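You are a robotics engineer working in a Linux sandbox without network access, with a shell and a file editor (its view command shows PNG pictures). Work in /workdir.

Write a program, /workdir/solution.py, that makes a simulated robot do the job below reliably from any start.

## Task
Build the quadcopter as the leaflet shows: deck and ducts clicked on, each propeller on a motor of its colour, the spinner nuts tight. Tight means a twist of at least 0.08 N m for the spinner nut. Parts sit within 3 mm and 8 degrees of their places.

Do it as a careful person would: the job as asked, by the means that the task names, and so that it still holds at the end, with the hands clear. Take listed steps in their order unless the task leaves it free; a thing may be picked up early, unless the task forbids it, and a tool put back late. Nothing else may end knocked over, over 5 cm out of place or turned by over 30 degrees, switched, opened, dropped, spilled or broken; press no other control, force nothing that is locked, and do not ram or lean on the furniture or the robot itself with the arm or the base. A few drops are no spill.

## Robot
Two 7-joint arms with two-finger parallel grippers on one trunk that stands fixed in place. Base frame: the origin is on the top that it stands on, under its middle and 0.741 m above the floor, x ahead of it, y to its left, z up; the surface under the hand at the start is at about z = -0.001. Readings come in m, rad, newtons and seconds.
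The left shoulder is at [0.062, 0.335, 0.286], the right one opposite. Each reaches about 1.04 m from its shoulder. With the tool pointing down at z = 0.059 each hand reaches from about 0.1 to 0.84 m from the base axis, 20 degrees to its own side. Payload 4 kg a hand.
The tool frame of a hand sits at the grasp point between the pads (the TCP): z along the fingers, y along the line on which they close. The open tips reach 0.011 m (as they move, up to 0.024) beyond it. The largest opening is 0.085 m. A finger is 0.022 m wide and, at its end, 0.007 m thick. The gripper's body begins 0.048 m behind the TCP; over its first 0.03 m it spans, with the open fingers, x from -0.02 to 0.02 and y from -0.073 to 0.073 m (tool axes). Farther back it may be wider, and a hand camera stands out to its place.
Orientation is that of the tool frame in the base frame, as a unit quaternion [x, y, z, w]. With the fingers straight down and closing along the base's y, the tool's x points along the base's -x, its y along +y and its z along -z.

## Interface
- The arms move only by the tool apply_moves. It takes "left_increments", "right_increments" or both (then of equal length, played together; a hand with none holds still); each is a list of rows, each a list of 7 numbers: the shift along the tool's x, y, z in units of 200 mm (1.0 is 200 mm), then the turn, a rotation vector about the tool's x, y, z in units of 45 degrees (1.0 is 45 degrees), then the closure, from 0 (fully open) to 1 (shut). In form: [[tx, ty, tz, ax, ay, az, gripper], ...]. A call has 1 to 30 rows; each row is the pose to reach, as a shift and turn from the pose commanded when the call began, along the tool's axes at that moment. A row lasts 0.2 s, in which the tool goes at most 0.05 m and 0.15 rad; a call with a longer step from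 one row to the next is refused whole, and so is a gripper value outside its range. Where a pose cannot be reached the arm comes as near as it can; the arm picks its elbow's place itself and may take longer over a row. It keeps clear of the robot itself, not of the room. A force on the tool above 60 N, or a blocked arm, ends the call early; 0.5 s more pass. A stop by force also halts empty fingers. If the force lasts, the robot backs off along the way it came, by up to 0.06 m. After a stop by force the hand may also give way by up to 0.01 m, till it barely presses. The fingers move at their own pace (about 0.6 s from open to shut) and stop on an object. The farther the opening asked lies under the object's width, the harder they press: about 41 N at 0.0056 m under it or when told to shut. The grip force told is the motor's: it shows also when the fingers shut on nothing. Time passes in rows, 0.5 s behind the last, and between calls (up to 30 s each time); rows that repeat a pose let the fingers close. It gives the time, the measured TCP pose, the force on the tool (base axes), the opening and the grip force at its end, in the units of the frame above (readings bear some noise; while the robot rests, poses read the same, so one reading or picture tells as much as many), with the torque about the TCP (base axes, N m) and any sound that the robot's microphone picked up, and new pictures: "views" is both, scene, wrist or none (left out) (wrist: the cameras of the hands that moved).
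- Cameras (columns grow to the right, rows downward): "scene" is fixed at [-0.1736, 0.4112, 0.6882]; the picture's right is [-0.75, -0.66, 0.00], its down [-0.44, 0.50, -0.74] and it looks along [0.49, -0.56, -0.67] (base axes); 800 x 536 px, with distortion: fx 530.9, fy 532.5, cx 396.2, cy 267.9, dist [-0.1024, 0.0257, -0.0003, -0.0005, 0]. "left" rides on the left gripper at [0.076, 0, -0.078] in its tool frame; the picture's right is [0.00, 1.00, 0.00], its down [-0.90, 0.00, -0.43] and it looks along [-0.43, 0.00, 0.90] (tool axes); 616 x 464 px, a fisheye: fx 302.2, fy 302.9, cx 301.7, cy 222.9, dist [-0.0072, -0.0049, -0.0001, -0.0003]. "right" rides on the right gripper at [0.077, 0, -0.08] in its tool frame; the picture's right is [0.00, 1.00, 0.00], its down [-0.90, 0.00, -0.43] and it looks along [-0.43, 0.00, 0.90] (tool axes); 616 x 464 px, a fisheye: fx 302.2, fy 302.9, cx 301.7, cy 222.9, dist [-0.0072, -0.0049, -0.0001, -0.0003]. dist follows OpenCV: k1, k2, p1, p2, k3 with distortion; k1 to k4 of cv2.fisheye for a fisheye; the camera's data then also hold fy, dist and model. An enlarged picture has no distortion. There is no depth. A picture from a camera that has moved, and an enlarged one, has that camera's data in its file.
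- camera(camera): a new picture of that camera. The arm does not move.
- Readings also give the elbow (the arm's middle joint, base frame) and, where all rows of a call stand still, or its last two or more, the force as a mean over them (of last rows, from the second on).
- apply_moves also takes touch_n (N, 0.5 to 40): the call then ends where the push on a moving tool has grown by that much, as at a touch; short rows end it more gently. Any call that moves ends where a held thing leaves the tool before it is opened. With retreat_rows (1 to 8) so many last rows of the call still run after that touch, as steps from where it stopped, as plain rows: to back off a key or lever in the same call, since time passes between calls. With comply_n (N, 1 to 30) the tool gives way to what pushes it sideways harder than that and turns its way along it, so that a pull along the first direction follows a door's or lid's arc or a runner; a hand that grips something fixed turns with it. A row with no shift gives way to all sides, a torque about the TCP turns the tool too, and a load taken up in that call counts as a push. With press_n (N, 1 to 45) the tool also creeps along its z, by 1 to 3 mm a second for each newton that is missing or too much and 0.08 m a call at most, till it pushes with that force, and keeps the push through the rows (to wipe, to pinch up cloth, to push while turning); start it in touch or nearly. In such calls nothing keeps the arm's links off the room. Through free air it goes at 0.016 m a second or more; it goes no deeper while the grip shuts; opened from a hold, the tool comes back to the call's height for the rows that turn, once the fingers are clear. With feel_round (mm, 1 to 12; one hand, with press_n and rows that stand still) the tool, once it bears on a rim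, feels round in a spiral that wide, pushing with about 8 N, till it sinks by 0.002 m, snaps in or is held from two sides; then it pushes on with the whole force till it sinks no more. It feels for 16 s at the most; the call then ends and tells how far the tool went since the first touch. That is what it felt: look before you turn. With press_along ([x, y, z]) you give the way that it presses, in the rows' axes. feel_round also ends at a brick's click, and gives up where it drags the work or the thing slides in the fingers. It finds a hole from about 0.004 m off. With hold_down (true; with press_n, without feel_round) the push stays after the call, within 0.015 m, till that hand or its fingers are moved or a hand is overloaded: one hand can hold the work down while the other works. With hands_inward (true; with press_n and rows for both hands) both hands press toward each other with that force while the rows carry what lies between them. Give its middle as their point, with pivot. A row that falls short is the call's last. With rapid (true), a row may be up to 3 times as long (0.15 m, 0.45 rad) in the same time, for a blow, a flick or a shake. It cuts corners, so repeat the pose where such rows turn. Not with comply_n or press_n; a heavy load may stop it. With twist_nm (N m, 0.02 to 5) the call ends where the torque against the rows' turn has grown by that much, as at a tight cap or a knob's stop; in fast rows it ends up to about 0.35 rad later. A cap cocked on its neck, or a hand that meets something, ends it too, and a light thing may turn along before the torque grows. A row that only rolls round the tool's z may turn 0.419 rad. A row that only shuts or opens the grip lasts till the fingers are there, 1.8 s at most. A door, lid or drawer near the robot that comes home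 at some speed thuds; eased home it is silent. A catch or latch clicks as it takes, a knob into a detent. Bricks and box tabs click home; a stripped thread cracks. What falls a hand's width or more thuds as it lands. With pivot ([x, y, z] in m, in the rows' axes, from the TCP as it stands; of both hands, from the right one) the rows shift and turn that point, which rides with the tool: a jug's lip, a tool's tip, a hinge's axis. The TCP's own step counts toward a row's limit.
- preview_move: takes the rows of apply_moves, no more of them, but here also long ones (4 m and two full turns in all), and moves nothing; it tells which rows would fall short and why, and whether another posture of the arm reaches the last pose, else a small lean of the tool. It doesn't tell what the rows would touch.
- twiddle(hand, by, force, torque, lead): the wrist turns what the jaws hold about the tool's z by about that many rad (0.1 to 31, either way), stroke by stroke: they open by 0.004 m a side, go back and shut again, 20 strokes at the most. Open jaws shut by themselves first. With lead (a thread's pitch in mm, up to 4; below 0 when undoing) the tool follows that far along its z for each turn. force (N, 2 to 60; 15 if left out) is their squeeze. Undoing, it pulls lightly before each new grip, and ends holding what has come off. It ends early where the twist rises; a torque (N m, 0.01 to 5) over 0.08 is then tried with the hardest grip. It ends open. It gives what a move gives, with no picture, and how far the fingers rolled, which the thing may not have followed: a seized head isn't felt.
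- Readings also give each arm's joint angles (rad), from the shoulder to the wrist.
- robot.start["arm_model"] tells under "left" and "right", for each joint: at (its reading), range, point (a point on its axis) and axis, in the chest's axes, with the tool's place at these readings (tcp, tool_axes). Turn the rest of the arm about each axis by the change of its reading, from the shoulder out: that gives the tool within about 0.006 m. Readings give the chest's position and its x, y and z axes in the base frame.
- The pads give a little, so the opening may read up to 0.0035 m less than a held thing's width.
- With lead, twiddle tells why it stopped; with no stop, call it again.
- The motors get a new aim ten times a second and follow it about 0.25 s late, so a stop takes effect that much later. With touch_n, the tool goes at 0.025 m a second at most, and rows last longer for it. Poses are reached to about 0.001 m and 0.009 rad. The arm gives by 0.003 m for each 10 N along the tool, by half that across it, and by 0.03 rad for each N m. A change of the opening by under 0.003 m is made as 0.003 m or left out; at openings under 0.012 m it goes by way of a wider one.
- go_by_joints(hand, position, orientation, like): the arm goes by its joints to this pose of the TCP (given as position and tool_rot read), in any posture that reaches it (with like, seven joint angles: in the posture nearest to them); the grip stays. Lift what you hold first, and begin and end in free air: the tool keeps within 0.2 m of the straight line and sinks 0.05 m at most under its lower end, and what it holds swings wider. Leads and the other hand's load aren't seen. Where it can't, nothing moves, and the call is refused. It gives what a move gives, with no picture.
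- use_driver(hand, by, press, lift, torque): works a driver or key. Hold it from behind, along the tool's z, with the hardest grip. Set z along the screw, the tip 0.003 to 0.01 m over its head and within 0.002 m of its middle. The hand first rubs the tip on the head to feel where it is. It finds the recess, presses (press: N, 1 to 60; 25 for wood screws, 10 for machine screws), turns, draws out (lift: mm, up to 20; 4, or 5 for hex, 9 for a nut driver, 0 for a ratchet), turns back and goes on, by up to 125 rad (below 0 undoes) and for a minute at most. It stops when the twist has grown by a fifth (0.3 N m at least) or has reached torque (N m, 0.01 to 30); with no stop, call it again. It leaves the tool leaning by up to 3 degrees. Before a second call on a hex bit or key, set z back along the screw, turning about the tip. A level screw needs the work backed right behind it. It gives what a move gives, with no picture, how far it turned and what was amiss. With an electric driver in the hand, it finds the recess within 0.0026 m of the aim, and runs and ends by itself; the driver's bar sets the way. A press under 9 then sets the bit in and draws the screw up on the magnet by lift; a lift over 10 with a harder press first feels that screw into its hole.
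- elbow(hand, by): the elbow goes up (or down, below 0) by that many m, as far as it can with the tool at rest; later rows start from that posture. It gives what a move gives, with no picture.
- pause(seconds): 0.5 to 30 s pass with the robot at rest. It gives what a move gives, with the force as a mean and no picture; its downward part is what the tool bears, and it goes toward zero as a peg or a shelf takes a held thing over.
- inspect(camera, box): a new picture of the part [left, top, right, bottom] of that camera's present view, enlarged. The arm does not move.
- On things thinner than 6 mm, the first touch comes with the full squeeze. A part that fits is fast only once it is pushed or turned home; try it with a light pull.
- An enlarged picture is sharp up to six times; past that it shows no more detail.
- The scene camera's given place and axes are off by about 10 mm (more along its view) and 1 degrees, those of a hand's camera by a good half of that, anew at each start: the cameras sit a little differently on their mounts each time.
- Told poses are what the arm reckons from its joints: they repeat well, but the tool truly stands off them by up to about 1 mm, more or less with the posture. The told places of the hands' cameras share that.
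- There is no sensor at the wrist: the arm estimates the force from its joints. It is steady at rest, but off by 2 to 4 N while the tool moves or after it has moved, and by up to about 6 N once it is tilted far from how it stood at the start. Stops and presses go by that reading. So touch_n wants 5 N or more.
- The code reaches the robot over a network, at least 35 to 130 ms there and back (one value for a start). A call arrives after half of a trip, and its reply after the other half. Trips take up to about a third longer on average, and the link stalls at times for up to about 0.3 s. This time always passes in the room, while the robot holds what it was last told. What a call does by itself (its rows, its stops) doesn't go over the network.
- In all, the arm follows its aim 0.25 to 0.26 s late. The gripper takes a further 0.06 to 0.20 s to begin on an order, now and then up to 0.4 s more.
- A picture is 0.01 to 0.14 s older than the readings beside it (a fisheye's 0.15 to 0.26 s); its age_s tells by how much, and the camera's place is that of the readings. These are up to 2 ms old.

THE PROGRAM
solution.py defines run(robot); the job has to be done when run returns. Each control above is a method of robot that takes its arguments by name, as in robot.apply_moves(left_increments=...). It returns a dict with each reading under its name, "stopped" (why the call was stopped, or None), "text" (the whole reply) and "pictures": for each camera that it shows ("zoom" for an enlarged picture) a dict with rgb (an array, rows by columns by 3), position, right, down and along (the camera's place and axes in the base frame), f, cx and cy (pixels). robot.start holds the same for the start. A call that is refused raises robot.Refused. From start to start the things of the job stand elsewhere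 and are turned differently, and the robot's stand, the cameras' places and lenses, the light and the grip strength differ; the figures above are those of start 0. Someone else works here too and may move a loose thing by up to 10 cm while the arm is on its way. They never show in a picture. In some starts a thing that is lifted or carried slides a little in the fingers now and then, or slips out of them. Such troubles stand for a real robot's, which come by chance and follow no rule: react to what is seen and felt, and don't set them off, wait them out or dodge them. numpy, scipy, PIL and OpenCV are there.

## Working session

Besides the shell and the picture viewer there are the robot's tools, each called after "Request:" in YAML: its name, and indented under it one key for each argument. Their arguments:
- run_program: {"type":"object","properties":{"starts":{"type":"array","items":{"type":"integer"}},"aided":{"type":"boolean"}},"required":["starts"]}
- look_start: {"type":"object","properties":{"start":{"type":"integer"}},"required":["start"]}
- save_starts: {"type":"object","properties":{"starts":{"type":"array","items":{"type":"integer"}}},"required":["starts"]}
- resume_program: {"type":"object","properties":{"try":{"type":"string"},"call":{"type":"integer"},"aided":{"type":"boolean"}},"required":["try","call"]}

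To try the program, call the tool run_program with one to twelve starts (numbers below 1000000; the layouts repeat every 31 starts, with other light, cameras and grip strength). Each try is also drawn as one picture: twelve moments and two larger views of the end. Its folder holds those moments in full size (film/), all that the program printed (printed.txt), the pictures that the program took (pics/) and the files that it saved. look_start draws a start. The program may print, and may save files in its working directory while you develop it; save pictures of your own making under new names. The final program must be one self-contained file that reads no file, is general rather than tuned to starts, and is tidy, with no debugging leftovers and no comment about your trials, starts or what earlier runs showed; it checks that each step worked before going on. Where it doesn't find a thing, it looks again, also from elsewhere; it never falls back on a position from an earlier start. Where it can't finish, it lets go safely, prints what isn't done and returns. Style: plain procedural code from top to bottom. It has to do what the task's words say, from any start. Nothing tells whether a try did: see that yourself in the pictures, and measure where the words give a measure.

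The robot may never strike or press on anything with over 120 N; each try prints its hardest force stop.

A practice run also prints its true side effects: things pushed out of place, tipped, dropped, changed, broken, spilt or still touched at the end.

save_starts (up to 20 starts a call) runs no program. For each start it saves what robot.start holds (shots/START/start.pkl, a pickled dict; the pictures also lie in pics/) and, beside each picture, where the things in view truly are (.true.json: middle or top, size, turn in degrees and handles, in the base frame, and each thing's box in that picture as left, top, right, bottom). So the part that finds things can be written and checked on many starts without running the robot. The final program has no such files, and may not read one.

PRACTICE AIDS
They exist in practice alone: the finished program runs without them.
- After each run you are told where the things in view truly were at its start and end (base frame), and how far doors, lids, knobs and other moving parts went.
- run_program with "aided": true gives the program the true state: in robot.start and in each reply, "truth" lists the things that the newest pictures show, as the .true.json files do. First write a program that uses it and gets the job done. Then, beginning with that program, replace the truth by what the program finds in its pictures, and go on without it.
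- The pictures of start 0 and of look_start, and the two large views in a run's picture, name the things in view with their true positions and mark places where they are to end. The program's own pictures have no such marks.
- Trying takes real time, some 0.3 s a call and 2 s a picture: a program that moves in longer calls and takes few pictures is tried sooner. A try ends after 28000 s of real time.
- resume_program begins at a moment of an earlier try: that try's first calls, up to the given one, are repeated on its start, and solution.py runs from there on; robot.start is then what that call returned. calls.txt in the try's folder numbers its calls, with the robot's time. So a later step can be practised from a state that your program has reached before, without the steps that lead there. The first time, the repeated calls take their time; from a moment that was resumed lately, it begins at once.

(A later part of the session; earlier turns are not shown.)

```bash
cd /workdir && cat src/e_arms.py
```

```text
# ---------------------------------------------------------------- what is known of the robot and the room

OVERHEAD = 76
LEAFLET = 240
SLIDE = 42
CELL = 4.0
CELLS = np.moveaxis(np.mgrid[-200:1000:CELL, -1000:760:CELL, 0:1], 0, 3)[:, :, 0]
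world = {}


def note(reply):
    """Keeps the readings of a reply."""
    world["readings"].update({key: value for key, value in reply.items() if key != "pictures"})
    heard = [line for line in reply["text"].splitlines() if line.startswith("heard")]
    world["snapped"] |= any("snap" in line or "click" in line for line in heard)
    return reply


def reading(hand, name):
    return np.array(world["readings"][f"{hand}_{name}"], float)


def tool_pose(hand):
    return shift(*1000 * reading(hand, "position")) @ turn(Rotation.from_quat(reading(hand, "tool_rot")).as_rotvec())


def opening_of(hand):
    return 1000 * float(reading(hand, "opening"))


def joints_of(hand):
    return reading(hand, "joint angles")


def other_hand(hand):
    return "left" if hand == "right" else "right"


def told_pose(picture):
    axes = Rotation.from_matrix(np.array([picture["right"], picture["down"], picture["along"]]).T)
    return shift(*1000 * np.array(picture["position"])) @ turn(axes.as_rotvec())


def set_up(robot):
    world.clear()
    world.update(robot=robot, readings={}, arms={}, views=[], fixtures=[], room=None, taken=[], falls=[], slot=None,
                 table=0.0, snapped=False, foreign=np.False_, dice=np.random.default_rng(0))
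    world["things"] = [{"kind": name, "pose": None, "state": "lost", "faint": False, "snapped": False, "failures": [], "moves": 0}
                       for name, facts in KINDS.items() for _ in range(facts["count"])]
    note(robot.start)
    chest = shift(*1000 * np.array(robot.start["chest position"]))
    chest[:3, :3] = np.array(robot.start["chest axes"]).T
    for hand in HANDS:
        told, picture = robot.start["arm_model"][hand], robot.start["pictures"][hand]
        world["arms"][hand] = {
            "at": np.array(told["at"]), "range": np.array(told["range"]), "tool": tool_pose(hand), "aim": tool_pose(hand), "samples": 1,
            "points": apply(chest, 1000 * np.array(told["point"])), "axes": unit(np.array(told["axis"]) @ chest[:3, :3].T),
            "lens": picture, "mount": inverse(tool_pose(hand)) @ told_pose(picture), "error": np.eye(4),
            "cast": np.zeros(2), "wood": 0, "table": 0.0, "closure": 0.0, "load": None, "width": 0.0,
            "parked": False, "calibrated": False, "met": []}
        home = shift(290, 70, 340) @ pointing(0.3) if hand == "left" else shift(340, 80, 580) @ pointing(0.25, 0.35)
        world["arms"][hand]["home"] = posture(hand, shift(*shoulder_of(hand)[:2]) @ home)
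    world["fixtures"].append((stand_model(), HERE))


# ---------------------------------------------------------------- reach

def forward(hand, joints):
    """For rows of joint angles: the tool's poses, and a point on each joint's axis with that axis."""
    arm = world["arms"][hand]
    change = np.atleast_2d(joints) - arm["at"]
    steps = np.tile(np.eye(4), (len(change), 7, 1, 1))
    steps[..., :3, :3] = Rotation.from_rotvec((change[..., None] * arm["axes"]).reshape(-1, 3)).as_matrix().reshape(-1, 7, 3, 3)
    steps[..., :3, 3] = arm["points"] - np.einsum("nkij,kj->nki", steps[..., :3, :3], arm["points"])
    for k in range(1, 7):
        steps[:, k] = steps[:, k - 1] @ steps[:, k]
    points = np.einsum("nkij,kj->nki", steps[..., :3, :3], arm["points"]) + steps[..., :3, 3]
    return steps[:, 6] @ arm["tool"], points, np.einsum("nkij,kj->nki", steps[..., :3, :3], arm["axes"])


def shoulder_of(hand):
    points = world["arms"][hand]["points"]
    return np.r_[points[0, :2], points[1, 2]]


def in_reach(hand, pose):
    wrist = apply(pose, -309.5 * Z) - shoulder_of(hand)
    return 262 < np.linalg.norm(wrist) < 722 and np.hypot(*wrist[:2]) > 150


def rough_postures(hand, pose):
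    """The two postures with the elbow up that bring the tool near a pose, the one with the easier wrist first."""
    wrist = apply(pose, -309.5 * Z) - shoulder_of(hand)
    span, sense = np.linalg.norm(wrist), np.sign(world["arms"][hand]["axes"][0, 2])
    lean = np.arccos(wrist[2] / span) - np.arccos((421 ** 2 + span ** 2 - 314 ** 2) / (2 * 421 * span))
    arm = [sense * np.arctan2(wrist[1], wrist[0]), lean, 0, np.arccos((span ** 2 - 421 ** 2 - 314 ** 2) / (2 * 421 * 314))]
    rest = inverse(forward(hand, arm + [0, 0, 0])[0][0]) @ pose
    rolls, pitch = -sense * np.arctan2([rest[1, 2], rest[2, 1]], [rest[0, 2], -rest[2, 0]]), np.arccos(np.clip(rest[2, 2], -1, 1))
    both = np.r_[arm, rolls[0], -pitch, rolls[1]], np.r_[arm, wrap(rolls[0] + PI), pitch, wrap(rolls[1] + PI)]
    return sorted(both, key=lambda joints: abs(joints[4]) - 0.5 * np.sign(joints[5]))


def limits_of(hand):
    return world["arms"][hand]["range"].T + np.outer([1, -1], [0.95, 0.05, 1.5, 0.04, 0.4, 0.06, 0.15])


def posture(hand, pose, like=None, swivel=0.0):
    """Joint angles that put the tool at the pose, or None: like some given ones, or else with the elbow up and swivelled."""
    if not in_reach(hand, pose):
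        return None
    limits, firmness = limits_of(hand), np.array([0, 0, 1, 0, 0.08, 0, 0])
    for joints in rough_postures(hand, pose) if like is None else [like]:
        if (np.abs(np.clip(joints, *limits) - joints) > 0.3 + abs(swivel)).any():
            continue
        wish = swivel * np.eye(7)[2] if like is None else like
        for _ in range(20):
            tool, points, axes = (value[0] for value in forward(hand, joints))
            error = np.r_[(pose[:3, 3] - tool[:3, 3]) / 300, rotvec_of(pose @ inverse(tool))]
            jacobian = np.hstack([np.cross(axes, tool[:3, 3] - points) / 300, axes]).T
            step = np.linalg.solve(jacobian.T @ jacobian + 2e-4 * np.diag(firmness + 0.1),
                                   jacobian.T @ error + 2e-4 * firmness * (wish - joints))
            joints = joints + step * min(1, 0.5 / (np.abs(step).max() + 1e-9))
            if np.abs(step).max() < 0.004:
                break
        joints = wrap(joints) if like is None else joints
        if np.abs(np.clip(joints, *limits) - joints).max() <= (0 if like is None else 0.025) and np.linalg.norm(error) < 0.01:
            return joints
    return None


def pointing(yaw, tilt=0.0):
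    """The tool pointing down with its camera toward yaw; a tilt above zero brings the camera on top."""
    return turn(Z * yaw) @ turn(X * PI) @ turn(Y * tilt)


# ---------------------------------------------------------------- keeping clear

def tip_reach(opening):
    """How far the finger tips stand beyond the TCP."""
    return np.sqrt(57.15 ** 2 - (opening / 2 - 5.4) ** 2) - 32.4


def hand_balls(opening):
    """Balls (x, y, z, radius) that fill the gripper in the tool's axes."""
    half, tip, balls = opening / 2, tip_reach(opening), []
    for side in (-1, 1):
        balls += [(x, side * (half + y), tip - 1, 1) for x in (-10, -5, 0, 5, 10) for y in (1, 6)]
        balls += [(x, side * (half + 3.5), tip - z, 3.5) for x in (-7.5, 7.5) for z in (5, 11, 18, 26, 34)]
        balls += [(0, side * (half + 7.5), tip - z, 6) for z in (10, 20, 30)]
        balls += [(x, side * (half + 9), tip - 45, 8.5) for x in (-9, 9)]
        for x, y, z in np.linspace((7, half + 25, tip - 51), (10, min(56 + half / 4, 64), -62 - 0.54 * half), 5):
            balls += [(x, side * y, z, 8.5), (-x, side * y, z, 8.5)]
        balls += [(0, side * 45, -77, 15), (0, side * (half / 2 + 10), -58, 20), (0, side * 23, -85, 22), (57, side * 30, -155, 22)]
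    balls += [(-41, 0, -93, 20), (-41, 0, -112, 20), (81, 0, -98, 22), (55, 0, -114, 12), (57, 0, -155, 22)]
    return np.array(balls + [(0, 0, -z, 41) for z in (125, 160, 200, 240, 275)], float)


def balls_on_tool(tools, opening, load=None):
    """For rows of tool poses: the centres of the balls that fill the gripper and outline its load, and their radii.

    The load is a thing and its pose in the tool's axes.
    """
    balls, tools = hand_balls(opening), np.asarray(tools)
    if load:
        rim = apply(load[1], model_of(load[0]["kind"])["edges"][::5, :3])
        balls = np.vstack([balls, np.c_[rim, np.zeros(len(rim))]])
    return np.einsum("nij,kj->nki", tools[:, :3, :3], balls[:, :3]) + tools[:, None, :3, 3], balls[:, 3]


def balls_on_links(hand, joints):
    """For rows of joint angles: the centres of the balls that fill the arm, and their radii; the last twelve are its base."""
    _, points, axes = forward(hand, joints)
    centres, radii = [], []
    for joint, radius in ((5, 42), (3, 50), (1, 50)):
        centres += [points[:, [joint]] + side * 22 * axes[:, [joint]] for side in (-1, 1)]
        radii += [radius] * 2
        if joint > 1:
            centres += [points[:, [joint]] * (1 - t) + points[:, [joint - 2]] * t for t in np.arange(1, 7) / 7]
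            radii += [radius] * 6
    centres += [np.tile([*shoulder_of(hand)[:2], z], (len(points), 1, 1)) for z in range(240, 0, -30)]
    return np.concatenate(centres, 1), np.array(radii + [49] * 8)


def arm_balls(hand, joints, opening):
    """The balls of the gripper and the arm together."""
    parts = balls_on_tool(forward(hand, joints)[0], opening), balls_on_links(hand, joints)
    return tuple(np.hstack(values) for values in zip(*parts))


def distance_to(model, pose, points):
    local = apply(inverse(pose), points)
    nearest = np.full(len(points), 1e4)
    for at, hx, hy, corner, z0, z1, wall in model["solids"]:
        x, y, z = apply(at, local).T
        dx, dy, dz = np.abs(x) - hx, np.abs(y) - hy, np.maximum(z0 - z, z - z1)
        side = np.hypot(np.maximum(dx, 0), np.maximum(dy, 0)) + np.minimum(np.maximum(dx, dy), 0) - corner
        side = np.maximum(side, -side - wall)
        nearest = np.minimum(nearest, np.hypot(np.maximum(side, 0), np.maximum(dz, 0)) + np.minimum(np.maximum(side, dz), 0))
    return nearest


def stand_model():
    """The camera mast between the arms and the plates under them."""
    model = new_model()
    add_solid(model, HERE, 124, 124, 62, -20, 106)
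    add_solid(model, shift(-30), 202, 76, 16, 54, 141)
    add_solid(model, shift(0, 0, 80) @ turn(-Y * 15 * DEG), 72, 72, 36, 0, 700)
    add_solid(model, shift(-130), 200, 200, 30, 700, 950)
    for hand in HANDS:
        add_solid(model, shift(*shoulder_of(hand)[:2]), 92, 92, 0, -20, -4)
    return finished(model)


def middle_of(thing, pose=None):
    return apply(thing["pose"] if pose is None else pose, KINDS[thing["kind"]]["height"] / 2 * Z)


def on_map(values, points):
    return ndimage.map_coordinates(values, ((points - CELLS[0, 0])[:, :2] / CELL).T, order=1, mode="nearest")


def room_distance(points):
    """The distance to the walls, to the leaflets that lean back from the bare top, and to whatever else stands on it."""
    room, height = world["room"], points[:, 2] - world["table"]
    if room is None:
        return height - 280
    depth, side = (points @ room["axes"])[:, :2].T
    leaning = on_map(room["leaflets"], points + (10 - 0.57 * np.clip(height, 0, 270))[:, None] * room["axes"][:, 0]) - 1
    return np.min([side - room["right"] + 2, room["back"] - depth + 2, np.maximum(leaning, height - 275),
                   np.maximum(on_map(room["clutter"], points), height - 135)], axis=0)


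def room_round(hand, points, sizes, ignore, berth, rival_joints, floor):
    """The room (mm) that balls of a hand or its arm have beyond the berth. Below zero is too near.

    The other arm counts as parked unless its joint angles are given. Floor is a least height over the table.
    """
    room = np.minimum(points[:, 2] - world["arms"][hand]["table"] - floor + 2, room_distance(points)) - berth
    for model, pose in world["fixtures"]:
        room = np.minimum(room, distance_to(model, pose, points) - min(berth, 8))
    for thing in things_of(None, "loose") + things_of(None, "seated") * all(skipped["kind"] != "frame" for skipped in ignore):
        if not any(thing is skipped for skipped in ignore):
            near = np.linalg.norm(points - middle_of(thing), axis=1) < KINDS[thing["kind"]]["radius"] + sizes + berth + 30
            if near.any():
                room[near] = np.minimum(room[near], distance_to(KINDS[thing["kind"]]["model"], thing["pose"], points[near]) - berth)
    rival = other_hand(hand)
    theirs, radii = arm_balls(rival, world["arms"][rival]["home"] if rival_joints is None else rival_joints, opening_of(rival))
    apart = cdist(points, theirs[0, radii > 8]) - radii[radii > 8]
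    return np.minimum(room, apart.min(1) - 30) - sizes


def hand_room(hand, tools, opening, load=None, ignore=(), berth=1.0, rival_joints=None, floor=0.0):
    """For rows of tool poses: the room that the gripper and its load have."""
    centres, radii = balls_on_tool(tools, opening, load)
    points, sizes = centres.reshape(-1, 3), np.tile(radii + 1.5 * (radii > 8), len(centres))
    offsets = points - shoulder_of(hand)
    base = np.minimum(np.hypot(np.hypot(*offsets.T[:2]), np.maximum(offsets[:, 2], 0)) - 49, np.linalg.norm(offsets, axis=1) - 80)
    room = room_round(hand, points, sizes, [*ignore, *(load or ())[:1]], berth, rival_joints, floor)
    return np.minimum(room, base - sizes - berth).reshape(len(centres), -1).min(1)


def arm_room(hand, joints, berth=1.0, rival_joints=None):
    """For rows of joint angles: the room that the arm's links have; postures in which it has met something are barred."""
    centres, radii = balls_on_links(hand, joints)
    sizes = np.tile(radii[:-12] + 20, len(centres))
    room = room_round(hand, centres[:, :-12].reshape(-1, 3), sizes, (), berth, rival_joints, 0).reshape(len(centres), -1)
    barred = [np.linalg.norm(centres - met, axis=2).max(1) - 50 for met in world["arms"][hand]["met"]]
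    return np.min([room.min(1), *barred], axis=0)


def free_posture(hand, poses, berth=1.0):
    """Joint angles for the first of some nearby poses, from which the arm's links stay clear in all of them; or None."""
    for swivel in (0, 0.4, -0.4, 0.8, -0.8, 1.2, -1.2) if all(in_reach(hand, pose) for pose in poses) else ():
        first = posture(hand, poses[0], swivel=swivel)
        if first is not None and arm_room(hand, first, berth)[0] >= 0:
            others = [posture(hand, pose, first) for pose in poses[1:]]
            if all(joints is not None and arm_room(hand, joints, berth)[0] >= 0 for joints in others):
                return first
    return None


def clear_posture(hand, poses, opening, load=None, ignore=(), berth=1.0):
    """Like free_posture, but the hand has to be clear too."""
    if all(in_reach(hand, pose) for pose in poses) and hand_room(hand, poses, opening, load, ignore, berth).min() >= 0:
        return free_posture(hand, poses, berth)
    return None


def can_glide(hand, pose, ignore=()):
    """Whether hand and arm stay clear if they go on from where they are to a nearby pose."""
    joints = posture(hand, pose, joints_of(hand))
    return (joints is not None and arm_room(hand, joints)[0] > -10
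            and hand_room(hand, [pose], opening_of(hand), ignore=ignore)[0] > -2)


def between(a, b):
    return np.linspace(a, b, int(np.abs((b - a) * [1, 1, 0.6, 1, 0.6, 0.6, 0.25]).max() / 0.03) + 3)


def detours(hand, ends):
    """Postures to head for from either end of a way, by turns: first above and behind the ends, then ever farther off."""
    tools, dice = forward(hand, ends)[0], world["dice"]
    for (up, back), k in itertools.product(((60, 0), (160, 0), (30, 60), (60, 150)), range(2)):
        yield posture(hand, shift(0, 0, up) @ tools[k] @ shift(0, 0, -back), ends[k])
    for spread in np.linspace(0.3, 1.2, 70):
        for k in range(2):
            aside = spread * np.r_[dice.normal(0, 100, 2), dice.uniform(20, 300), dice.normal(0, 0.4, 3)]
            yield posture(hand, nudged(tools[k], aside), ends[k])
        for k in range(2):
            yield ends[k] + spread * dice.normal(0, 0.6, 7)
        for k in range(2):
            mixture = np.clip(dice.uniform(-0.5, 1.3, 7), 0, 1)
            yield ends[k] + mixture * ((ends[1 - k] if dice.uniform() < 0.5 else world["arms"][hand]["home"]) - ends[k])


def find_route(hand, goal):
    """Postures from the present one to the goal with a free straight way from each to the next, or None.

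    The way stays high and gives everything a wide berth, except near an end that is itself low or tight.
    """
    ends, rival, opening, load = [joints_of(hand), goal], joints_of(other_hand(hand)), opening_of(hand), world["arms"][hand]["load"]

    def room(path):
        tools = forward(hand, path)[0]
        centres, radii = balls_on_tool(tools, opening, load)
        height = (centres[..., 2] - radii).min(1) - world["table"] - OVERHEAD
        return np.c_[hand_room(hand, tools, opening, load, (), 10, rival), arm_room(hand, path, 10, rival), height], tools[:, :3, 3]

    def farthest(a, b):
        path = between(a, b)
        spare, places = room(path)
        least = tight - [1.5, 3, 10] + np.maximum(cdist(places, end_places)[..., None] - [150, 150, 0], 0) * [0.06, 0.06, 0.7]
        blocked = np.flatnonzero((spare < np.minimum(least.min(1), 0)).any(1))
        return b if not len(blocked) else path[blocked[0] - 2] if blocked[0] > 2 else None

    def grow(tree, toward):
        way = min(tree, key=lambda way: np.linalg.norm((way[-1] - toward) * [1, 1.5, 0.6, 1, 0.6, 0.6, 0.25]))
        reached = farthest(way[-1], toward)
        if reached is not None:
            tree.append([*way, reached])
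        return reached

    tight, end_places = room(ends)
    if farthest(*ends) is goal:
        return ends
    trees = [[[end]] for end in ends]
    for k, joints in enumerate(detours(hand, ends)):
        node = None if joints is None else grow(trees[k % 2], np.clip(joints, *limits_of(hand)))
        if node is not None and grow(trees[1 - k % 2], node) is node:
            ahead, route = trees[0][-1][1:] + trees[1][-1][-2::-1], ends[:1]
            while ahead:
                skip = next((n for n in range(len(ahead) - 1, 0, -1) if farthest(route[-1], ahead[n]) is ahead[n]), 0)
                route, ahead = [*route, ahead[skip]], ahead[skip + 1:]
            return route
    return None


# ---------------------------------------------------------------- moving

def track_aim(hand, aim=None):
    """Keeps up with the commanded pose, from which rows count; aim is where the last call should have left it.

    The joints move in steps, so the readings scatter round that pose and are averaged.
    """
    arm, told = world["arms"][hand], tool_pose(hand)
    if aim is None or gap(aim, told)[0] > 1.6 or gap(aim, told)[1] > 0.012:
        arm.update(aim=told, samples=0)
    else:
        arm["samples"] = min(arm["samples"] + 1, 3 if gap(aim, arm["aim"])[0] > 100 else 6)
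        arm["aim"] = nudged(aim, np.r_[told[:3, 3] - aim[:3, 3], rotvec_of(told @ inverse(aim))] / arm["samples"])


def send(hand, poses, **options):
    """Takes the tool through the poses; the reply tells if it was stopped."""
    arm = world["arms"][hand]
    for first in range(0, len(poses), 30):
        part = poses[first:first + 30]
        steps = [inverse(arm["aim"]) @ pose for pose in part]
        rows = [np.r_[step[:3, 3] / 200, rotvec_of(step) / (PI / 4), arm["closure"]].tolist() for step in steps]
        reply = note(world["robot"].apply_moves(**{f"{hand}_increments": rows}, **options))
        track_aim(hand, None if reply["stopped"] or "press_n" in options else part[-1])
        if reply["stopped"] or gap(tool_pose(hand), part[-1])[0] > 8 or gap(tool_pose(hand), part[-1])[1] > 0.03:
            break
    return reply


def glide(hand, pose, step=15.0, **options):
    """Goes to the pose in a straight line, by so many mm a row."""
    start = world["arms"][hand]["aim"]
    distance, angle = gap(start, pose)
    count = int(max(distance / step, angle / 0.1)) + 1
    motion = np.r_[pose[:3, 3] - start[:3, 3], rotvec_of(pose @ inverse(start))]
    return send(hand, [nudged(start, motion * (k + 1) / count) for k in range(count)] + [pose], **options)


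def arrive(hand, pose, step=8.0):
    return not glide(hand, pose, step)["stopped"] and gap(tool_pose(hand), pose)[0] < 2


def set_opening(hand, opening):
    arm = world["arms"][hand]
    arm["closure"] = float(np.clip(1 - opening / 85.5, 0, 1))
    return send(hand, [arm["aim"]])


def swing(hand, joints, pose=None):
    """Goes to a posture by the joints, in stages so short that the tool stays near a straight line."""
    start = joints_of(hand)
    tools = forward(hand, np.linspace(start, joints, 9))[0]
    places, pose = tools[:, :3, 3], tools[-1] if pose is None else pose
    if np.linalg.norm(places - np.linspace(places[0], places[-1], 9), axis=1).max() > 140 or places[:, 2].min() < places[::8, 2].min() - 30:
        return swing(hand, (start + joints) / 2) and swing(hand, joints, pose)
    try:
        reply = note(world["robot"].go_by_joints(hand=hand, position=(pose[:3, 3] / 1000).tolist(), like=joints.tolist(),
                                                 orientation=Rotation.from_matrix(pose[:3, :3]).as_quat().tolist()))
    except world["robot"].Refused:
        if np.abs(joints - start).max() > 0.6:
            return swing(hand, (start + joints) / 2) and swing(hand, joints, pose)
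        return not send(hand, [*forward(hand, between(start, joints))[0], pose])["stopped"] and gap(tool_pose(hand), pose)[0] < 2
    track_aim(hand, None if reply["stopped"] else pose)
    if reply["stopped"] and "left the tool" not in reply["stopped"]:
        world["arms"][hand]["met"].append(balls_on_links(hand, joints_of(hand) + 0.1 * unit(joints - start))[0])
    return not reply["stopped"]


def travel(hand, pose, *onward):
    """Takes the tool to a pose in free air, ready to glide onward, along a way that keeps clear of everything known."""
    world["arms"][hand]["parked"] = False
    ready = free_posture(hand, [*onward, pose])
    ready = free_posture(hand, [*onward, pose], -8) if ready is None else ready
    goal = None if ready is None else posture(hand, pose, ready)
    route = None if goal is None else find_route(hand, goal)
    return route is not None and all(swing(hand, joints) for joints in route[1:-1]) and swing(hand, goal, pose)


def park(hand):
    """Puts an arm where it is out of the other one's way."""
    arm = world["arms"][hand]
    if not arm["parked"]:
        arm["parked"] = travel(hand, forward(hand, arm["home"])[0][0])
    return arm["parked"]
```

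```bash
cd /workdir && sed -n 115,135p runs/033_start36/calls.txt | cut -c1-200; cat src/c_parts.py | sed -n 130,231p
```

```text
115 226.9 s go_by_joints
116 227.0 s inspect
117 239.0 s go_by_joints
118 240.4 s apply_moves
119 245.4 s go_by_joints
120 250.2 s go_by_joints
121 251.4 s go_by_joints
122 251.5 s inspect
123 253.0 s apply_moves
124 253.1 s inspect
125 254.1 s apply_moves
126 256.7 s apply_moves
127 258.3 s apply_moves
128 259.5 s apply_moves
129 260.7 s apply_moves
130 263.1 s apply_moves
131 266.7 s apply_moves
132 267.5 s go_by_joints
133 267.6 s inspect
134 267.9 s inspect
135 274.1 s apply_moves
                     unit(np.array([6.75 * np.cos(a), 17 * np.sin(a), 0])))
        for x, y in itertools.product((-9, -3, 3, 9, 13), (-2.5, 2.5)):
            add_patch(model, at, [x, y, 0.3], Z, colour)
    return finished(model)


def nut_model():
    model = new_model()
    add_round(model, HERE, 16.35, 0, 12, pitch=1.2)
    add_loop(model, HERE, 5.2, 5.2, 2.6, 0, -1, -1)
    for a in np.arange(6, 84, 7) * DEG:
        add_limb(model, HERE, (12 + 9.45 * np.sin(a)) * Z, 7.55 * np.cos(a), 0.8 * np.tan(a))
    for diameter, top in ((14, 14.5), (11.5, 17.5), (7, 20)):
        add_solid(model, HERE, diameter, diameter, diameter / 2, 12, top)
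    for normal in outline(8, 8, 4, 2)[1]:
        for radius, z, slope in ((8.2, 3, 0), (8.2, 9, 0), (7.2, 15, 0.3), (5.2, 19, 0.9), (2.6, 20.9, 2.2)):
            add_patch(model, HERE, radius * normal + z * Z, unit(normal + slope * Z), "grey")
    return finished({**model, "mirror": True})


def grip(axis, width, centre, span, floor=None, ledge=False, up=Z):
    """Two opposite faces to hold: their middle, half extent (across, up), and the lowest place for the finger tips.

    The floor always counts where the part has a ledge there, and otherwise only when it is set into its seat.
    A grip without a floor is for taking the part from its underside.
    """
    return {"axis": axis, "width": width, "centre": np.array(centre, float), "span": span, "floor": floor, "ledge": ledge,
            "up": up, "slack": 0.0}


def aslant(main, length, most=75):
    """Grips at an angle to a main one. They need a wider opening, and serve only to carry a part to a better place."""
    return [{**main, "axis": apply(turn(Z * a), main["axis"]), "slack": main["width"] * (np.cos(a) - 1) + length * abs(np.sin(a))}
            for a in np.r_[-most:0:15, 15:most + 1:15] * DEG]


def box_grips(sx, sy, *faces):
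    return [grip(X, sx, *faces), grip(Y, sy, *faces), *aslant(grip(X, sx, *faces), sy)]


def nut_grips():
    """A nut is held by its flats, or, where a lying one leaves no room for that, aslant or by its ends."""
    flats = [grip(axis, 16.3, (0, 0, 6), (4, 5.5), 3) for axis in outline(8, 8, 4, 2)[1][:6] @ turn(Z * PI / 12)[:3, :3]]
    return flats + [grip(np.cos(a) * Y + np.sin(a) * Z, min(23.2, 16.3 + 9.3 * abs(a)), (0, 0, 9.5), (3, 1.5), 3, up=X)
                    for a in np.r_[-75:0:15, 15:91:15] * DEG]


def lying(facts, rotation):
    """The pose of a part so turned that touches the level zero, with its middle over the origin."""
    pose, edges = rotation @ shift(0, 0, -facts["height"] / 2), facts["model"]["edges"]
    return shift(0, 0, -(apply(pose, edges[:, :3])[:, 2] - edges[:, 9]).min()) @ pose


def kind(title, model, count, symmetry, radius, height, colours, area, grips, rests=(HERE,), lead=0.0, slant=0, proud=0.0, press=None):
    """The facts about one kind of part.

    Radius and height bound the part, and area bounds its outline on the map. Rests are the ways it can lie, the usual
    one first: poses, or turns in degrees. Lead is how far it slides into its seat, with the hand leaning by up to slant
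    degrees; it then still stands proud by so much. Press gives the fingers' opening, their level on the part and the
    forces that push it home.
    """
    facts = {"title": title, "model": model, "count": count, "symmetry": symmetry, "radius": radius, "height": height,
             "colours": colours.split(), "area": area, "grips": grips, "lead": lead, "slant": slant, "proud": proud, "press": press}
    return {**facts, "rests": [rest if rest.ndim == 2 else lying(facts, turn(rest * DEG)) for rest in rests]}


PEG = 16.1
HUB = grip(Y, 14, (0, 0, 4.5), (2, 3), 1.3)
CLICK = [18, 27, 36, 45]
KINDS = {
    "duct": kind("duct", duct_model(), 4, 4, 44, 27, "teal", (4500, 12500),
                 [grip(way, 4, 40.5 * way + 16 * Z, (3, 8), 6, True) for way in outline(8, 8, 4, 2)[1]]
                 + [grip(np.cross(Z, way), 6, 28 * way + 1.8 * Z, (3, 1.5)) for way in (X, -X, Y, -Y)],
                 [HERE, 180 * Y], lead=15, press=(36, 3.4, CLICK)),
    "frame": kind("frame", frame_model(), 1, 1, 102, 44, "grey", (8000, 50000), [grip(X, 44, (0, 0, 10), (8, 2), 4)]),
    "camera": kind("camera", camera_model(), 1, 1, 20, 28, "yellow", (400, 2100),
                   [grip(X, 19, (0, 0, 19), (7, 7), 11), grip(Y, 27.5, (0, -5.7, 19), (4, 4), 11),
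                    *aslant(grip(X, 19, (0, -4, 19), (6, 6), 11), 30)],
                   [HERE, 90 * Y, -90 * Y, -90 * X, 180 * Y, 48 * X], lead=8, slant=30),
    "board": kind("flight board", board_model(), 1, 2, 26, 14, "grey board", (1150, 2900),
                  box_grips(21.6, 22, (0, 0, 9), (10, 4), 5, True) + [grip(axis, 38, (0, 0, 1), (8, 1)) for axis in (X, Y)],
                  [HERE, 180 * Y], lead=7, slant=20),
    "deck": kind("deck", deck_model(), 1, 2, 45, 14, "grey", (1400, 6000),
                 box_grips(37.2, 59.2, (0, 0, 9), (10, 4), 3.8, True) + [grip(X, 42.1, (0, 0, 1.2), (8, 1))],
                 [HERE, 180 * Y, 102 * Y], lead=5, press=(13, 2.7, CLICK)),
    "battery": kind("battery", battery_model(), 1, 2, 30, 28, "red", (900, 4800),
                    box_grips(30, 52, (0, 0, 19), (9, 7), 14.5),
                    [HERE, 90 * Y, 180 * Y, 90 * X], lead=9.5, slant=20, proud=2.6, press=(13, 28, [30])),
    "orange": kind("orange propeller", propeller_model("orange", 16.7 * DEG), 2, 2, 38, 8.3, "orange", (650, 1900),
                   [HUB, *aslant(HUB, 60, 30)], [shift(0, 0, PEG), HERE], lead=16.5, slant=40),
    "green": kind("green propeller", propeller_model("green", -16.7 * DEG), 2, 2, 38, 8.3, "green", (650, 1900),
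                  [HUB, *aslant(HUB, 60, 30)], [shift(0, 0, PEG), HERE], lead=16.5, slant=40),
    "nut": kind("spinner nut", nut_model(), 4, 12, 12, 21.4, "grey", (30, 1000), nut_grips(),
                [90 * Y, HERE, 117 * Y], lead=5, proud=3.6),
}
STEPS = [[("camera", shift(0, -51.3, 12.3)), ("board", shift(0, 4, 16.2))],
         [("deck", shift(0, 4, 38.1))],
         [("battery", shift(0, 4, 40.6))],
         [("duct", shift(x, y, 12)) for x, y, _ in MOTORS],
         [(colour, shift(x, y, 27.6) @ turn(Z * PI / 2)) for x, y, colour in MOTORS],
         [("nut", shift(x, y, 36)) for x, y, _ in MOTORS]]
```

```bash
cd /workdir && cat src/f_measure.py
```

```text
# ---------------------------------------------------------------- measuring

def gripper_model(opening):
    """What the gripper hides from its camera."""
    model, half, tip = new_model(), opening / 2, tip_reach(opening)
    for side in (-1, 1):
        add_solid(model, shift(0, side * (half + 3.5)), 23.4, 8.2, 0, tip - 40, tip + 0.7)
        add_solid(model, shift(0, side * (half + 9)), 20, 12, 0, tip - 40, tip - 1)
        add_solid(model, shift(0, side * (half + 36)), 30, 72, 0, -80, tip - 33)
    add_solid(model, HERE, 60, 90, 0, -200, -52)
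    return finished(model)


def camera_at(hand, tool):
    """The hand's camera as it would stand with the tool at a pose."""
    arm = world["arms"][hand]
    return {**arm["lens"], "pose": tool @ arm["mount"] @ arm["error"], "bodies": [(gripper_model(opening_of(hand)), tool)]}


def balance(hand, picture):
    """Learns how far a camera's colours are off, from the picture that shows most of the wooden top before the robot."""
    arm, camera = world["arms"][hand], camera_at(hand, tool_pose(hand))
    cells = CELLS[(np.abs(CELLS - [275, 0, 0]) < [175, 260, 1]).all(2)]
    cells = cells[in_picture(camera, project(camera, cells), 20) & ~hidden(cells, camera["pose"][:3, 3], camera["bodies"])]
    if len(cells) > arm["wood"]:
        arm.update(wood=len(cells), cast=np.median(sample(chroma(picture["rgb"]), project(camera, cells)[None])[0], 0) - WOOD)


def new_view(hand, box=None):
    """A picture from the hand's camera, or of a box in its view. Pictures come late, so the hand must not have stirred."""
    arm, robot, tool = world["arms"][hand], world["robot"], tool_pose(hand)
    for _ in range(4):
        reply = note(robot.camera(camera=hand) if box is None else robot.inspect(camera=hand, box=box))
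        picture = reply["pictures"][hand if box is None else "zoom"]
        told = told_pose(picture)
        before, tool = tool, told @ inverse(arm["mount"])
        if gap(before, tool)[0] < 0.8:
            break
        note(robot.pause(seconds=0.5))
    if arm["load"]:
        move_thing(arm["load"][0], tool @ arm["load"][1])
    return {**picture, "hand": hand, "told": told, "tool": tool, "pose": told @ arm["error"], "cast": arm["cast"],
            "bodies": [(gripper_model(opening_of(hand)), tool)]}


def close_up(hand, points, margin):
    """An enlarged picture of some points in the room and a margin round them."""
    camera = camera_at(hand, tool_pose(hand))
    rows, columns = camera["rgb"].shape[:2]
    pixels = project(camera, np.atleast_2d(points))
    margin *= camera["f"] / np.linalg.norm(np.atleast_2d(points) - camera["pose"][:3, 3], axis=1).min()
    half = int(np.clip(np.ptp(pixels, axis=0).max() / 2 + margin, 45, 190))
    u, v = (int(value) for value in np.clip((pixels.min(0) + pixels.max(0)) / 2, half, [columns - half, 0.86 * rows - half]))
    return new_view(hand, [u - half, v - half, u + half, v + half])


def portrait(hand, model, pose, margin):
    """An enlarged picture of what the hand's camera should see of a part."""
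    points = contours(model, pose, camera_at(hand, tool_pose(hand)))[0]
    return close_up(hand, points if len(points) else pose[:3, 3], margin)


def things_of(name, *states):
    return [thing for thing in world["things"] if name in (None, thing["kind"]) and (not states or thing["state"] in states)]


def move_thing(thing, pose):
    """Notes a new pose; what sits on the frame goes with it."""
    thing["pose"] = pose
    for part in world["things"]:
        if thing["kind"] == "frame" and part["state"] == "seated":
            part["pose"] = pose @ part["on_frame"]


def model_of(name):
    """The model to look for; that of the frame includes the parts that sit on it."""
    model = KINDS[name]["model"]
    for thing in world["things"]:
        if name == "frame" and thing["state"] == "seated":
            part, at = KINDS[thing["kind"]]["model"], thing["on_frame"]
            model = {**model, "solids": model["solids"] + [(solid[0] @ inverse(at), *solid[1:]) for solid in part["solids"]]}
            for key, ways in (("edges", (3, 6)), ("limbs", (3,)), ("patches", (3,))):
                rows = part[key].copy()
                rows[:, :3] = apply(at, rows[:, :3])
                for k in ways:
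                    rows[:, k:k + 3] = rows[:, k:k + 3] @ at[:3, :3].T
                model[key] = np.vstack([model[key], rows])
    return model


def neighbours(thing, place):
    """The other parts that may hide some of a thing at a place."""
    reach = KINDS[thing["kind"]]["radius"] + 70
    return [(KINDS[other["kind"]]["model"], other["pose"]) for other in world["things"]
            if other is not thing and other["state"] != "lost" and (thing["kind"], other["state"]) != ("frame", "seated")
            and np.linalg.norm(middle_of(other) - place) < reach + KINDS[other["kind"]]["radius"]]


def turned(name, pose, rotvec):
    """The pose turned about the part's middle."""
    middle = apply(pose, KINDS[name]["height"] / 2 * Z)
    return shift(*middle) @ turn(rotvec) @ shift(*-middle) @ pose


def at_rest(name, pose, table):
    """The nearest pose in which the part lies flat on the table or its holder; None if it lies askew."""
    for rest in KINDS[name]["rests"]:
        flat = turn(Z * yaw_of(pose @ inverse(rest))) @ rest
        flat[:3, 3] = *pose[:2, 3], table + rest[2, 3]
        distance, angle = gap(flat, pose)
        if distance < 5 and angle < 7 * DEG:
            return flat
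    return None


def has_fallen(name, spot):
    """Whether a part of this kind has slipped from a hand near enough to have come to a spot."""
    return any(fallen == name and np.linalg.norm((place - spot)[:2]) < (2000 if name == "nut" else 250) for fallen, place in world["falls"])


def agrees(found, least=0.52):
    return found["edges"] > least and found["edges"] + found["colours"] / 3 > 0.74


def loosened(name, found, view, others):
    """The fit as it is, or a clearly better one close by in which the part lies on or against something."""
    model, dice, best = KINDS[name]["model"], world["dice"], found
    for _ in range(25 if 0.35 < found["score"] < 0.85 else 0):
        ray = unit(best["pose"][:3, 3] - view["pose"][:3, 3])
        start = shift(*dice.normal(0, 7) * ray + dice.normal(0, 1, 3)) @ turned(name, best["pose"], dice.normal(0, 0.12, 3))
        trial = fit(model, start, [view], (8, 8, 8, 12, 12, 8), others=others, reaches=(3, 2, 1.5, 0.9, 0.55, 0.35))
        sunk = apply(trial["pose"], model["edges"][:, :3])[:, 2].min() < world["arms"][view["hand"]]["table"] - 2.5
        if trial["score"] > max(best["score"], found["score"] + 0.08, 0.7) and not sunk:
            best = trial
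    return best


def sight(hand, thing, reach):
    """Measures a resting part anew, up to reach from where it was; False if it is not there."""
    name = thing["kind"]
    model = model_of(name)
    view, others = portrait(hand, model, thing["pose"], reach + 3), neighbours(thing, middle_of(thing))
    flat = at_rest(name, thing["pose"], world["arms"][hand]["table"])
    pose, spread = (thing["pose"], (4, 4, 2, 6, 6, 8)) if flat is None else (flat, (4, 4, 0.3, 0.1, 0.1, 8))
    step = 1.5 / KINDS[name]["radius"]
    guesses = [turned(name, pose, Z * k * step) for k in range(-5, 6)]
    found = fit(model, pose, [view], spread, others=others)
    if found["edges"] < 0.65 or gap(found["pose"], pose)[0] > 1.2:
        starts = search(model, guesses, view, reach, 1.2, others=others)
        found = best_fit(model, starts + [pose], [view], spread, others=others)
    if has_fallen(name, middle_of(thing)):
        found = loosened(name, found, view, others)
    if agrees(found):
        move_thing(thing, found["pose"])
    return agrees(found)


def sight_load(hand):
    """Measures how a part sits in the hand; False if it is not there."""
    arm = world["arms"][hand]
    thing, held = arm["load"]
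    name = thing["kind"]
    model = model_of(name)
    view = portrait(hand, model, tool_pose(hand) @ held, 8)
    tool, pose, others = view["tool"], thing["pose"], neighbours(thing, middle_of(thing))
    found = fit(model, pose, [view], (1.5, 0.5, 0.3, 1, 2, 4), axes=tool, others=others)
    if found["edges"] < 0.68 or gap(found["pose"], pose)[0] > 1.2:
        rolls = range(-20, 21, 4) if name in ("orange", "green") else [0]
        for pitches, margin in (([0], 0.0), ([-20, -15, -10, -5, 5, 10, 15, 20], 0.05)):
            guesses = [turned(name, shift(*z * tool[:3, 2]) @ pose @ turn(Z * roll * DEG), pitch * DEG * tool[:3, 1])
                       for pitch in pitches for z in (-2, 0, 2, 4, 6) for roll in rolls]
            starts = search(model, guesses, view, 6, 1.0, axes=(tool[:3, 0], tool[:3, 1] / 4), others=others)
            slid = best_fit(model, starts + [pose], [view], (2, 0.5, 1.5, 1, 5, 4), axes=tool, others=others)
            found = slid if slid["score"] > found["score"] + margin else found
    if agrees(found):
        arm["load"] = thing, inverse(tool) @ found["pose"]
        move_thing(thing, found["pose"])
    return agrees(found)


def solve_mount(hand, sightings, pose):
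    """The error of the camera's mount and the flat pose of a part that reconcile several sightings of it."""
    def error_of(values):
        return shift(*values[:3]) @ turn(values[3:6] / 200)

    def pose_of(values):
        return shift(*values[6:9]) @ turn(Z * values[9] / 200)

    def misfit(values):
        rows = [values[:6] / [5, 5, 5, 2, 2, 2]]
        for view, found in sightings:
            seen = view["told"] @ error_of(values) @ inverse(view["pose"]) @ found["pose"]
            doubt = 4 * np.linalg.inv(found["certainty"] + 1e-6 * np.eye(6)) + np.diag([0.15] * 3 + [0.002] * 3) ** 2
            difference = np.r_[seen[:3, 3] - values[6:9], rotvec_of(seen @ inverse(pose_of(values)))]
            rows.append(np.linalg.solve(np.linalg.cholesky(doubt), difference))
        return np.hstack(rows)

    solution = least_squares(misfit, np.r_[np.zeros(6), pose[:3, 3], 200 * yaw_of(pose)], loss="soft_l1", f_scale=2)
    return error_of(solution.x), pose_of(solution.x), np.abs(solution.fun).max()


def calibrate(hand, thing):
    """Learns how the hand's camera sits on its mount, and the table's height, by looking at one part from all sides."""
    arm, name, sightings, mounts = world["arms"][hand], thing["kind"], [], []
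    middle, model = middle_of(thing), model_of(name)
    bearing = np.arctan2(*(middle - shoulder_of(hand))[1::-1])
    stands = [shift(*middle) @ pointing(bearing + yaw * DEG, tilt * DEG) @ shift(-aside, 0, -height) for yaw, tilt, aside, height in
              ((0, 0, 30, 190), (115, 0, 0, 75), (0, 0, 0, 75), (-115, 0, 0, 75), (-90, -18, 0, 85), (-90, 25, 0, 85),
               (0, 25, 0, 85), (0, -18, 0, 85))]
    stands = [stand for stand in stands if clear_posture(hand, [stand], 85, berth=10) is not None][:6]
    if len(stands) < 5 or not park(other_hand(hand)):
        return False
    pose, error = thing["pose"], arm["error"]
    for stand in stands:
        if travel(hand, stand):
            view = close_up(hand, middle_of(thing, pose), KINDS[name]["radius"] + 24)
            view["pose"] = view["told"] @ error
            guesses = [shift(0, 0, z) @ turned(name, pose, Z * a * DEG) for a in (-3, 3) for z in (-9, 0, 9)]
            starts = search(model, guesses, view, 28, 2, keep=1)
            found = best_fit(model, starts, [view], (8, 8, 8, 2, 2, 8), reaches=(3, 1.5, 0.9, 0.55, 0.35))
            if not agrees(found):
                thing["state"] = "lost"
                return False
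            sightings.append((view, found))
            mounts.append(inverse(tool_pose(hand)) @ view["told"])
            error, pose, worst = solve_mount(hand, sightings, pose)
    if len(sightings) < 5 or worst > 8:
        return False
    mount = shift(*np.mean(mounts, 0)[:3, 3]) @ turn(np.mean([rotvec_of(mount) for mount in mounts], 0))
    arm.update(error=error, mount=mount, table=pose[2, 3], calibrated=True)
    world["table"] = np.mean([arm["table"] for arm in world["arms"].values() if arm["calibrated"]])
    return True
```

```bash
cd /workdir && mkdir -p tmp && cat > tmp/probe1.py <<'EOF'
import numpy as np
from scipy.spatial.transform import Rotation as R
def T(p=(0,0,0), r=(0,0,0)):
    M=np.eye(4); M[:3,:3]=R.from_rotvec(r).as_matrix(); M[:3,3]=p; return M
def run(robot):
    s=robot.start
    cur=T(1000*np.array(s['right_position']), R.from_quat(s['right_tool_rot']).as_rotvec())
    grasp=cur@T((0,0,22))
    nut=grasp@np.array([0,0,20.0,1])
    print('cur',cur[:3,3],'grasp',grasp[:3,3],'nut',nut, s['right_joint angles'])
    first=True
    def pv(pose,op,label):
        nonlocal first
        st=np.linalg.inv(cur)@pose
        row=np.r_[st[:3,3]/200,R.from_matrix(st[:3,:3]).as_rotvec()/(np.pi/4),1-op/85.5].tolist()
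        r=robot.preview_move(right_increments=[row])
        if first: print({k:v for k,v in r.items() if k!='pictures'}); first=False
        print(label,op,'|',r['text'].replace('\n',' ')[:200])
    for op in (24.3,19):
        for dy in (0,-2,-4,-8):
            pv(T((0,dy,0))@grasp,op,f'dy{dy}')
    for yaw in (-5,-10,-15,-20,-30):
        pv(T(nut[:3])@T(r=(0,0,np.radians(yaw)))@T(-nut[:3])@grasp,26,f'yaw{yaw}')
    for p in (10,-10,-20):
        pv(T(nut[:3])@T(r=(0,np.radians(p),0))@T(-nut[:3])@grasp,24.3,f'pitch{p}')
    for p in (10,20,-10):
        pv(T(nut[:3])@T(r=(np.radians(p),0,0))@T(-nut[:3])@grasp,24.3,f'roll{p}')
EOF
cp tmp/probe1.py solution.py
```

```text
(no output)
```

Request:
resume_program:
  try: "033_start36"
  call: 125

```text
start 36: the program ran to its end; ended at 256 s after 19 calls; force stops 0; side effects: none; picture: runs/034_start36/film.png
truly, at the start (base frame, m): quadcopter frame middle [0.323, -0.305, 0.022], turned -97.0 degrees; flight board middle [0.18, -0.342, 0.007], turned -73.0 degrees; small camera middle [0.237, -0.563, 0.014], turned -101.0 degrees; flight battery middle [0.404, -0.582, 0.014], turned 99.0 degrees; orange propeller middle [0.235, -0.454, 0.02], turned -103.0 degrees; green propeller middle [0.275, -0.463, 0.02], turned -103.0 degrees; green propeller middle [0.316, -0.473, 0.02], turned -103.0 degrees; orange propeller middle [0.357, -0.483, 0.02], turned -103.0 degrees; battery deck middle [0.064, -0.477, 0.007], turned -27.0 degrees; propeller duct middle [0.333, 0.021, 0.013], turned -99.0 degrees; propeller duct middle [0.108, -0.145, 0.013], turned 178.0 degrees; propeller duct middle [0.438, -0.071, 0.013], turned 22.0 degrees; propeller duct middle [0.259, -0.099, 0.013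], turned 51.0 degrees; spinner nut middle [0.073, -0.405, 0.008], turned -5.0 degrees; spinner nut middle [0.168, -0.282, 0.008], turned -53.0 degrees; spinner nut middle [0.433, -0.33, 0.008], turned -100.0 degrees
truly, at the end (base frame, m): quadcopter frame middle [0.323, -0.305, 0.022], turned -97.0 degrees; flight board middle [0.18, -0.342, 0.007], turned -73.0 degrees; small camera middle [0.237, -0.563, 0.014], turned -101.0 degrees; flight battery middle [0.404, -0.582, 0.014], turned 99.0 degrees; orange propeller middle [0.235, -0.454, 0.02], turned -103.0 degrees; green propeller middle [0.275, -0.463, 0.02], turned -103.0 degrees; green propeller middle [0.316, -0.473, 0.02], turned -103.0 degrees; orange propeller middle [0.357, -0.483, 0.02], turned -103.0 degrees; battery deck middle [0.064, -0.477, 0.007], turned -27.0 degrees; propeller duct middle [0.333, 0.021, 0.013], turned -99.0 degrees; propeller duct middle [0.108, -0.145, 0.013], turned 178.0 degrees; propeller duct middle [0.438, -0.071, 0.013], turned 22.0 degrees; propeller duct middle [0.259, -0.099, 0.013], turned 51.0 degrees; spinner nut middle [0.073, -0.405, 0.008], turned -5.0 degrees; spinner nut middle [0.168, -0.282, 0.008], turned -53.0 degrees; spinner nut middle [0.433, -0.33, 0.008], turned -100.0 degrees
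 reaches the last pose from here; it does with the tool turned by [0.017, 0.262, 0.0] rad about the base axes)", 'right hand would fall short': "row 1 (row 1: the arm would meet the robot's body; short by 0.015 m and 0.0 rad; no clear posture reaches the last pose from here; it does with the tool turned by [0.017, 0.262, 0.0] rad about the base axes)"}
dy0 24.3 | right hand would fall short: row 1 (row 1: the arm would meet the robot's body; short by 0.015 m and 0.0 rad; no clear posture reaches the last pose from here; it does with the tool turned by [0.017, 
dy-2 24.3 | right hand would fall short: row 1 (row 1: the arm would meet the robot's body; short by 0.005 m and 0.0 rad; no clear posture reaches the last pose from here; it does with the tool turned by [0.017, 
dy-4 24.3 | every row is in reach
dy-8 24.3 | every row is in reach
dy0 19 | right hand would fall short: row 1 (row 1: the arm would meet the robot's body; short by 0.015 m and 0.0 rad; no clear posture reaches the last pose from here; it does with the tool turned by [0.017, 
dy-2 19 | right hand would fall short: row 1 (row 1: the arm would meet the robot's body; short by 0.005 m and 0.0 rad; no clear posture reaches the last pose from here; it does with the tool turned by [0.017, 
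dy-4 19 | every row is in reach
dy-8 19 | every row is in reach
yaw-5 26 | every row is in reach
yaw-10 26 | every row is in reach
yaw-15 26 | every row is in reach
yaw-20 26 | every row is in reach
yaw-30 26 | every row is in reach
pitch10 24.3 | every row is in reach
pitch-10 24.3 | right hand would fall short: row 1 (row 1: the arm would meet the robot's body; short by 0.019 m and 0.14 rad; no clear posture reaches the last pose from here)
pitch-20 24.3 | right hand would fall short: row 1 (row 1: the arm would meet the robot's body; short by 0.021 m and 0.297 rad; no clear posture reaches the last pose from here)
roll10 24.3 | right hand would fall short: row 1 (row 1: the arm would meet the robot's body; short by 0.019 m and 0.14 rad; no clear posture reaches the last pose from here)
roll20 24.3 | right hand would fall short: row 1 (row 1: the arm would meet the robot's body; short by 0.019 m and 0.297 rad; no clear posture reaches the last pose from here; it does with the tool turned by [-0.01
roll-10 24.3 | right hand would fall short: row 1 (row 1: the arm would meet the robot's body; short by 0.008 m and 0.07 rad; no clear posture reaches the last pose from here; it does with the tool turned by [0.105,
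```

```bash
cd /workdir && grep -n -A22 "^def pick" src_bak8/i_work.py | tail -14; ls runs/033_start36 | grep -v "^f[0-9]" | head -40; ls runs/033_start36/*lost* runs/033_start39/*lost* runs/033_start46/*lost* runs/033_start50/*lost* 2>/dev/null
```

```text
32-        return False
33-    for reach in (12, 3):
34-        if not still_there(hand, thing, reach):
35-            return False
36-        grasp = thing["pose"] @ hold
37-        if not (can_glide(hand, stations(grasp)[0], [thing]) and arrive(hand, grasp @ shift(0, 0, -22))):
38-            return False
39-    touched = glide(hand, grasp, step=2.0, touch_n=7)["stopped"]
40-    if gap(tool_pose(hand), grasp)[0] > (2 if touched else 6):
41-        glide(hand, grasp @ shift(0, 0, -45), step=6)
42-        return False
43-    set_opening(hand, KINDS[thing["kind"]]["grips"][0]["width"] - 12)
44-    thing.update(state="held", source=thing["pose"])
45-    arm.update(load=(thing, shift(*(inverse(tool_pose(hand)) @ grasp)[:3, 3] * [1, 0, 1]) @ inverse(hold)), aslant=plan["slack"] > 0,
calls.txt
film
film.png
log.txt
lost_camera.jpg
map.png
map_end.png
pics
printed.txt
solution.py
state1017.pkl
state1034.pkl
state1063.pkl
state1087.pkl
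state1142.pkl
state192.pkl
state260.pkl
state296.pkl
state320.pkl
state341.pkl
state361.pkl
state406.pkl
state448.pkl
state488.pkl
state532.pkl
state553.pkl
state572.pkl
state612.pkl
state623.pkl
state641.pkl
state667.pkl
state705.pkl
state720.pkl
state760.pkl
state797.pkl
state838.pkl
state859.pkl
state883.pkl
state923.pkl
state948.pkl
runs/033_start36/lost_camera.jpg
runs/033_start39/lost_board.jpg
runs/033_start46/lost_battery.jpg
```

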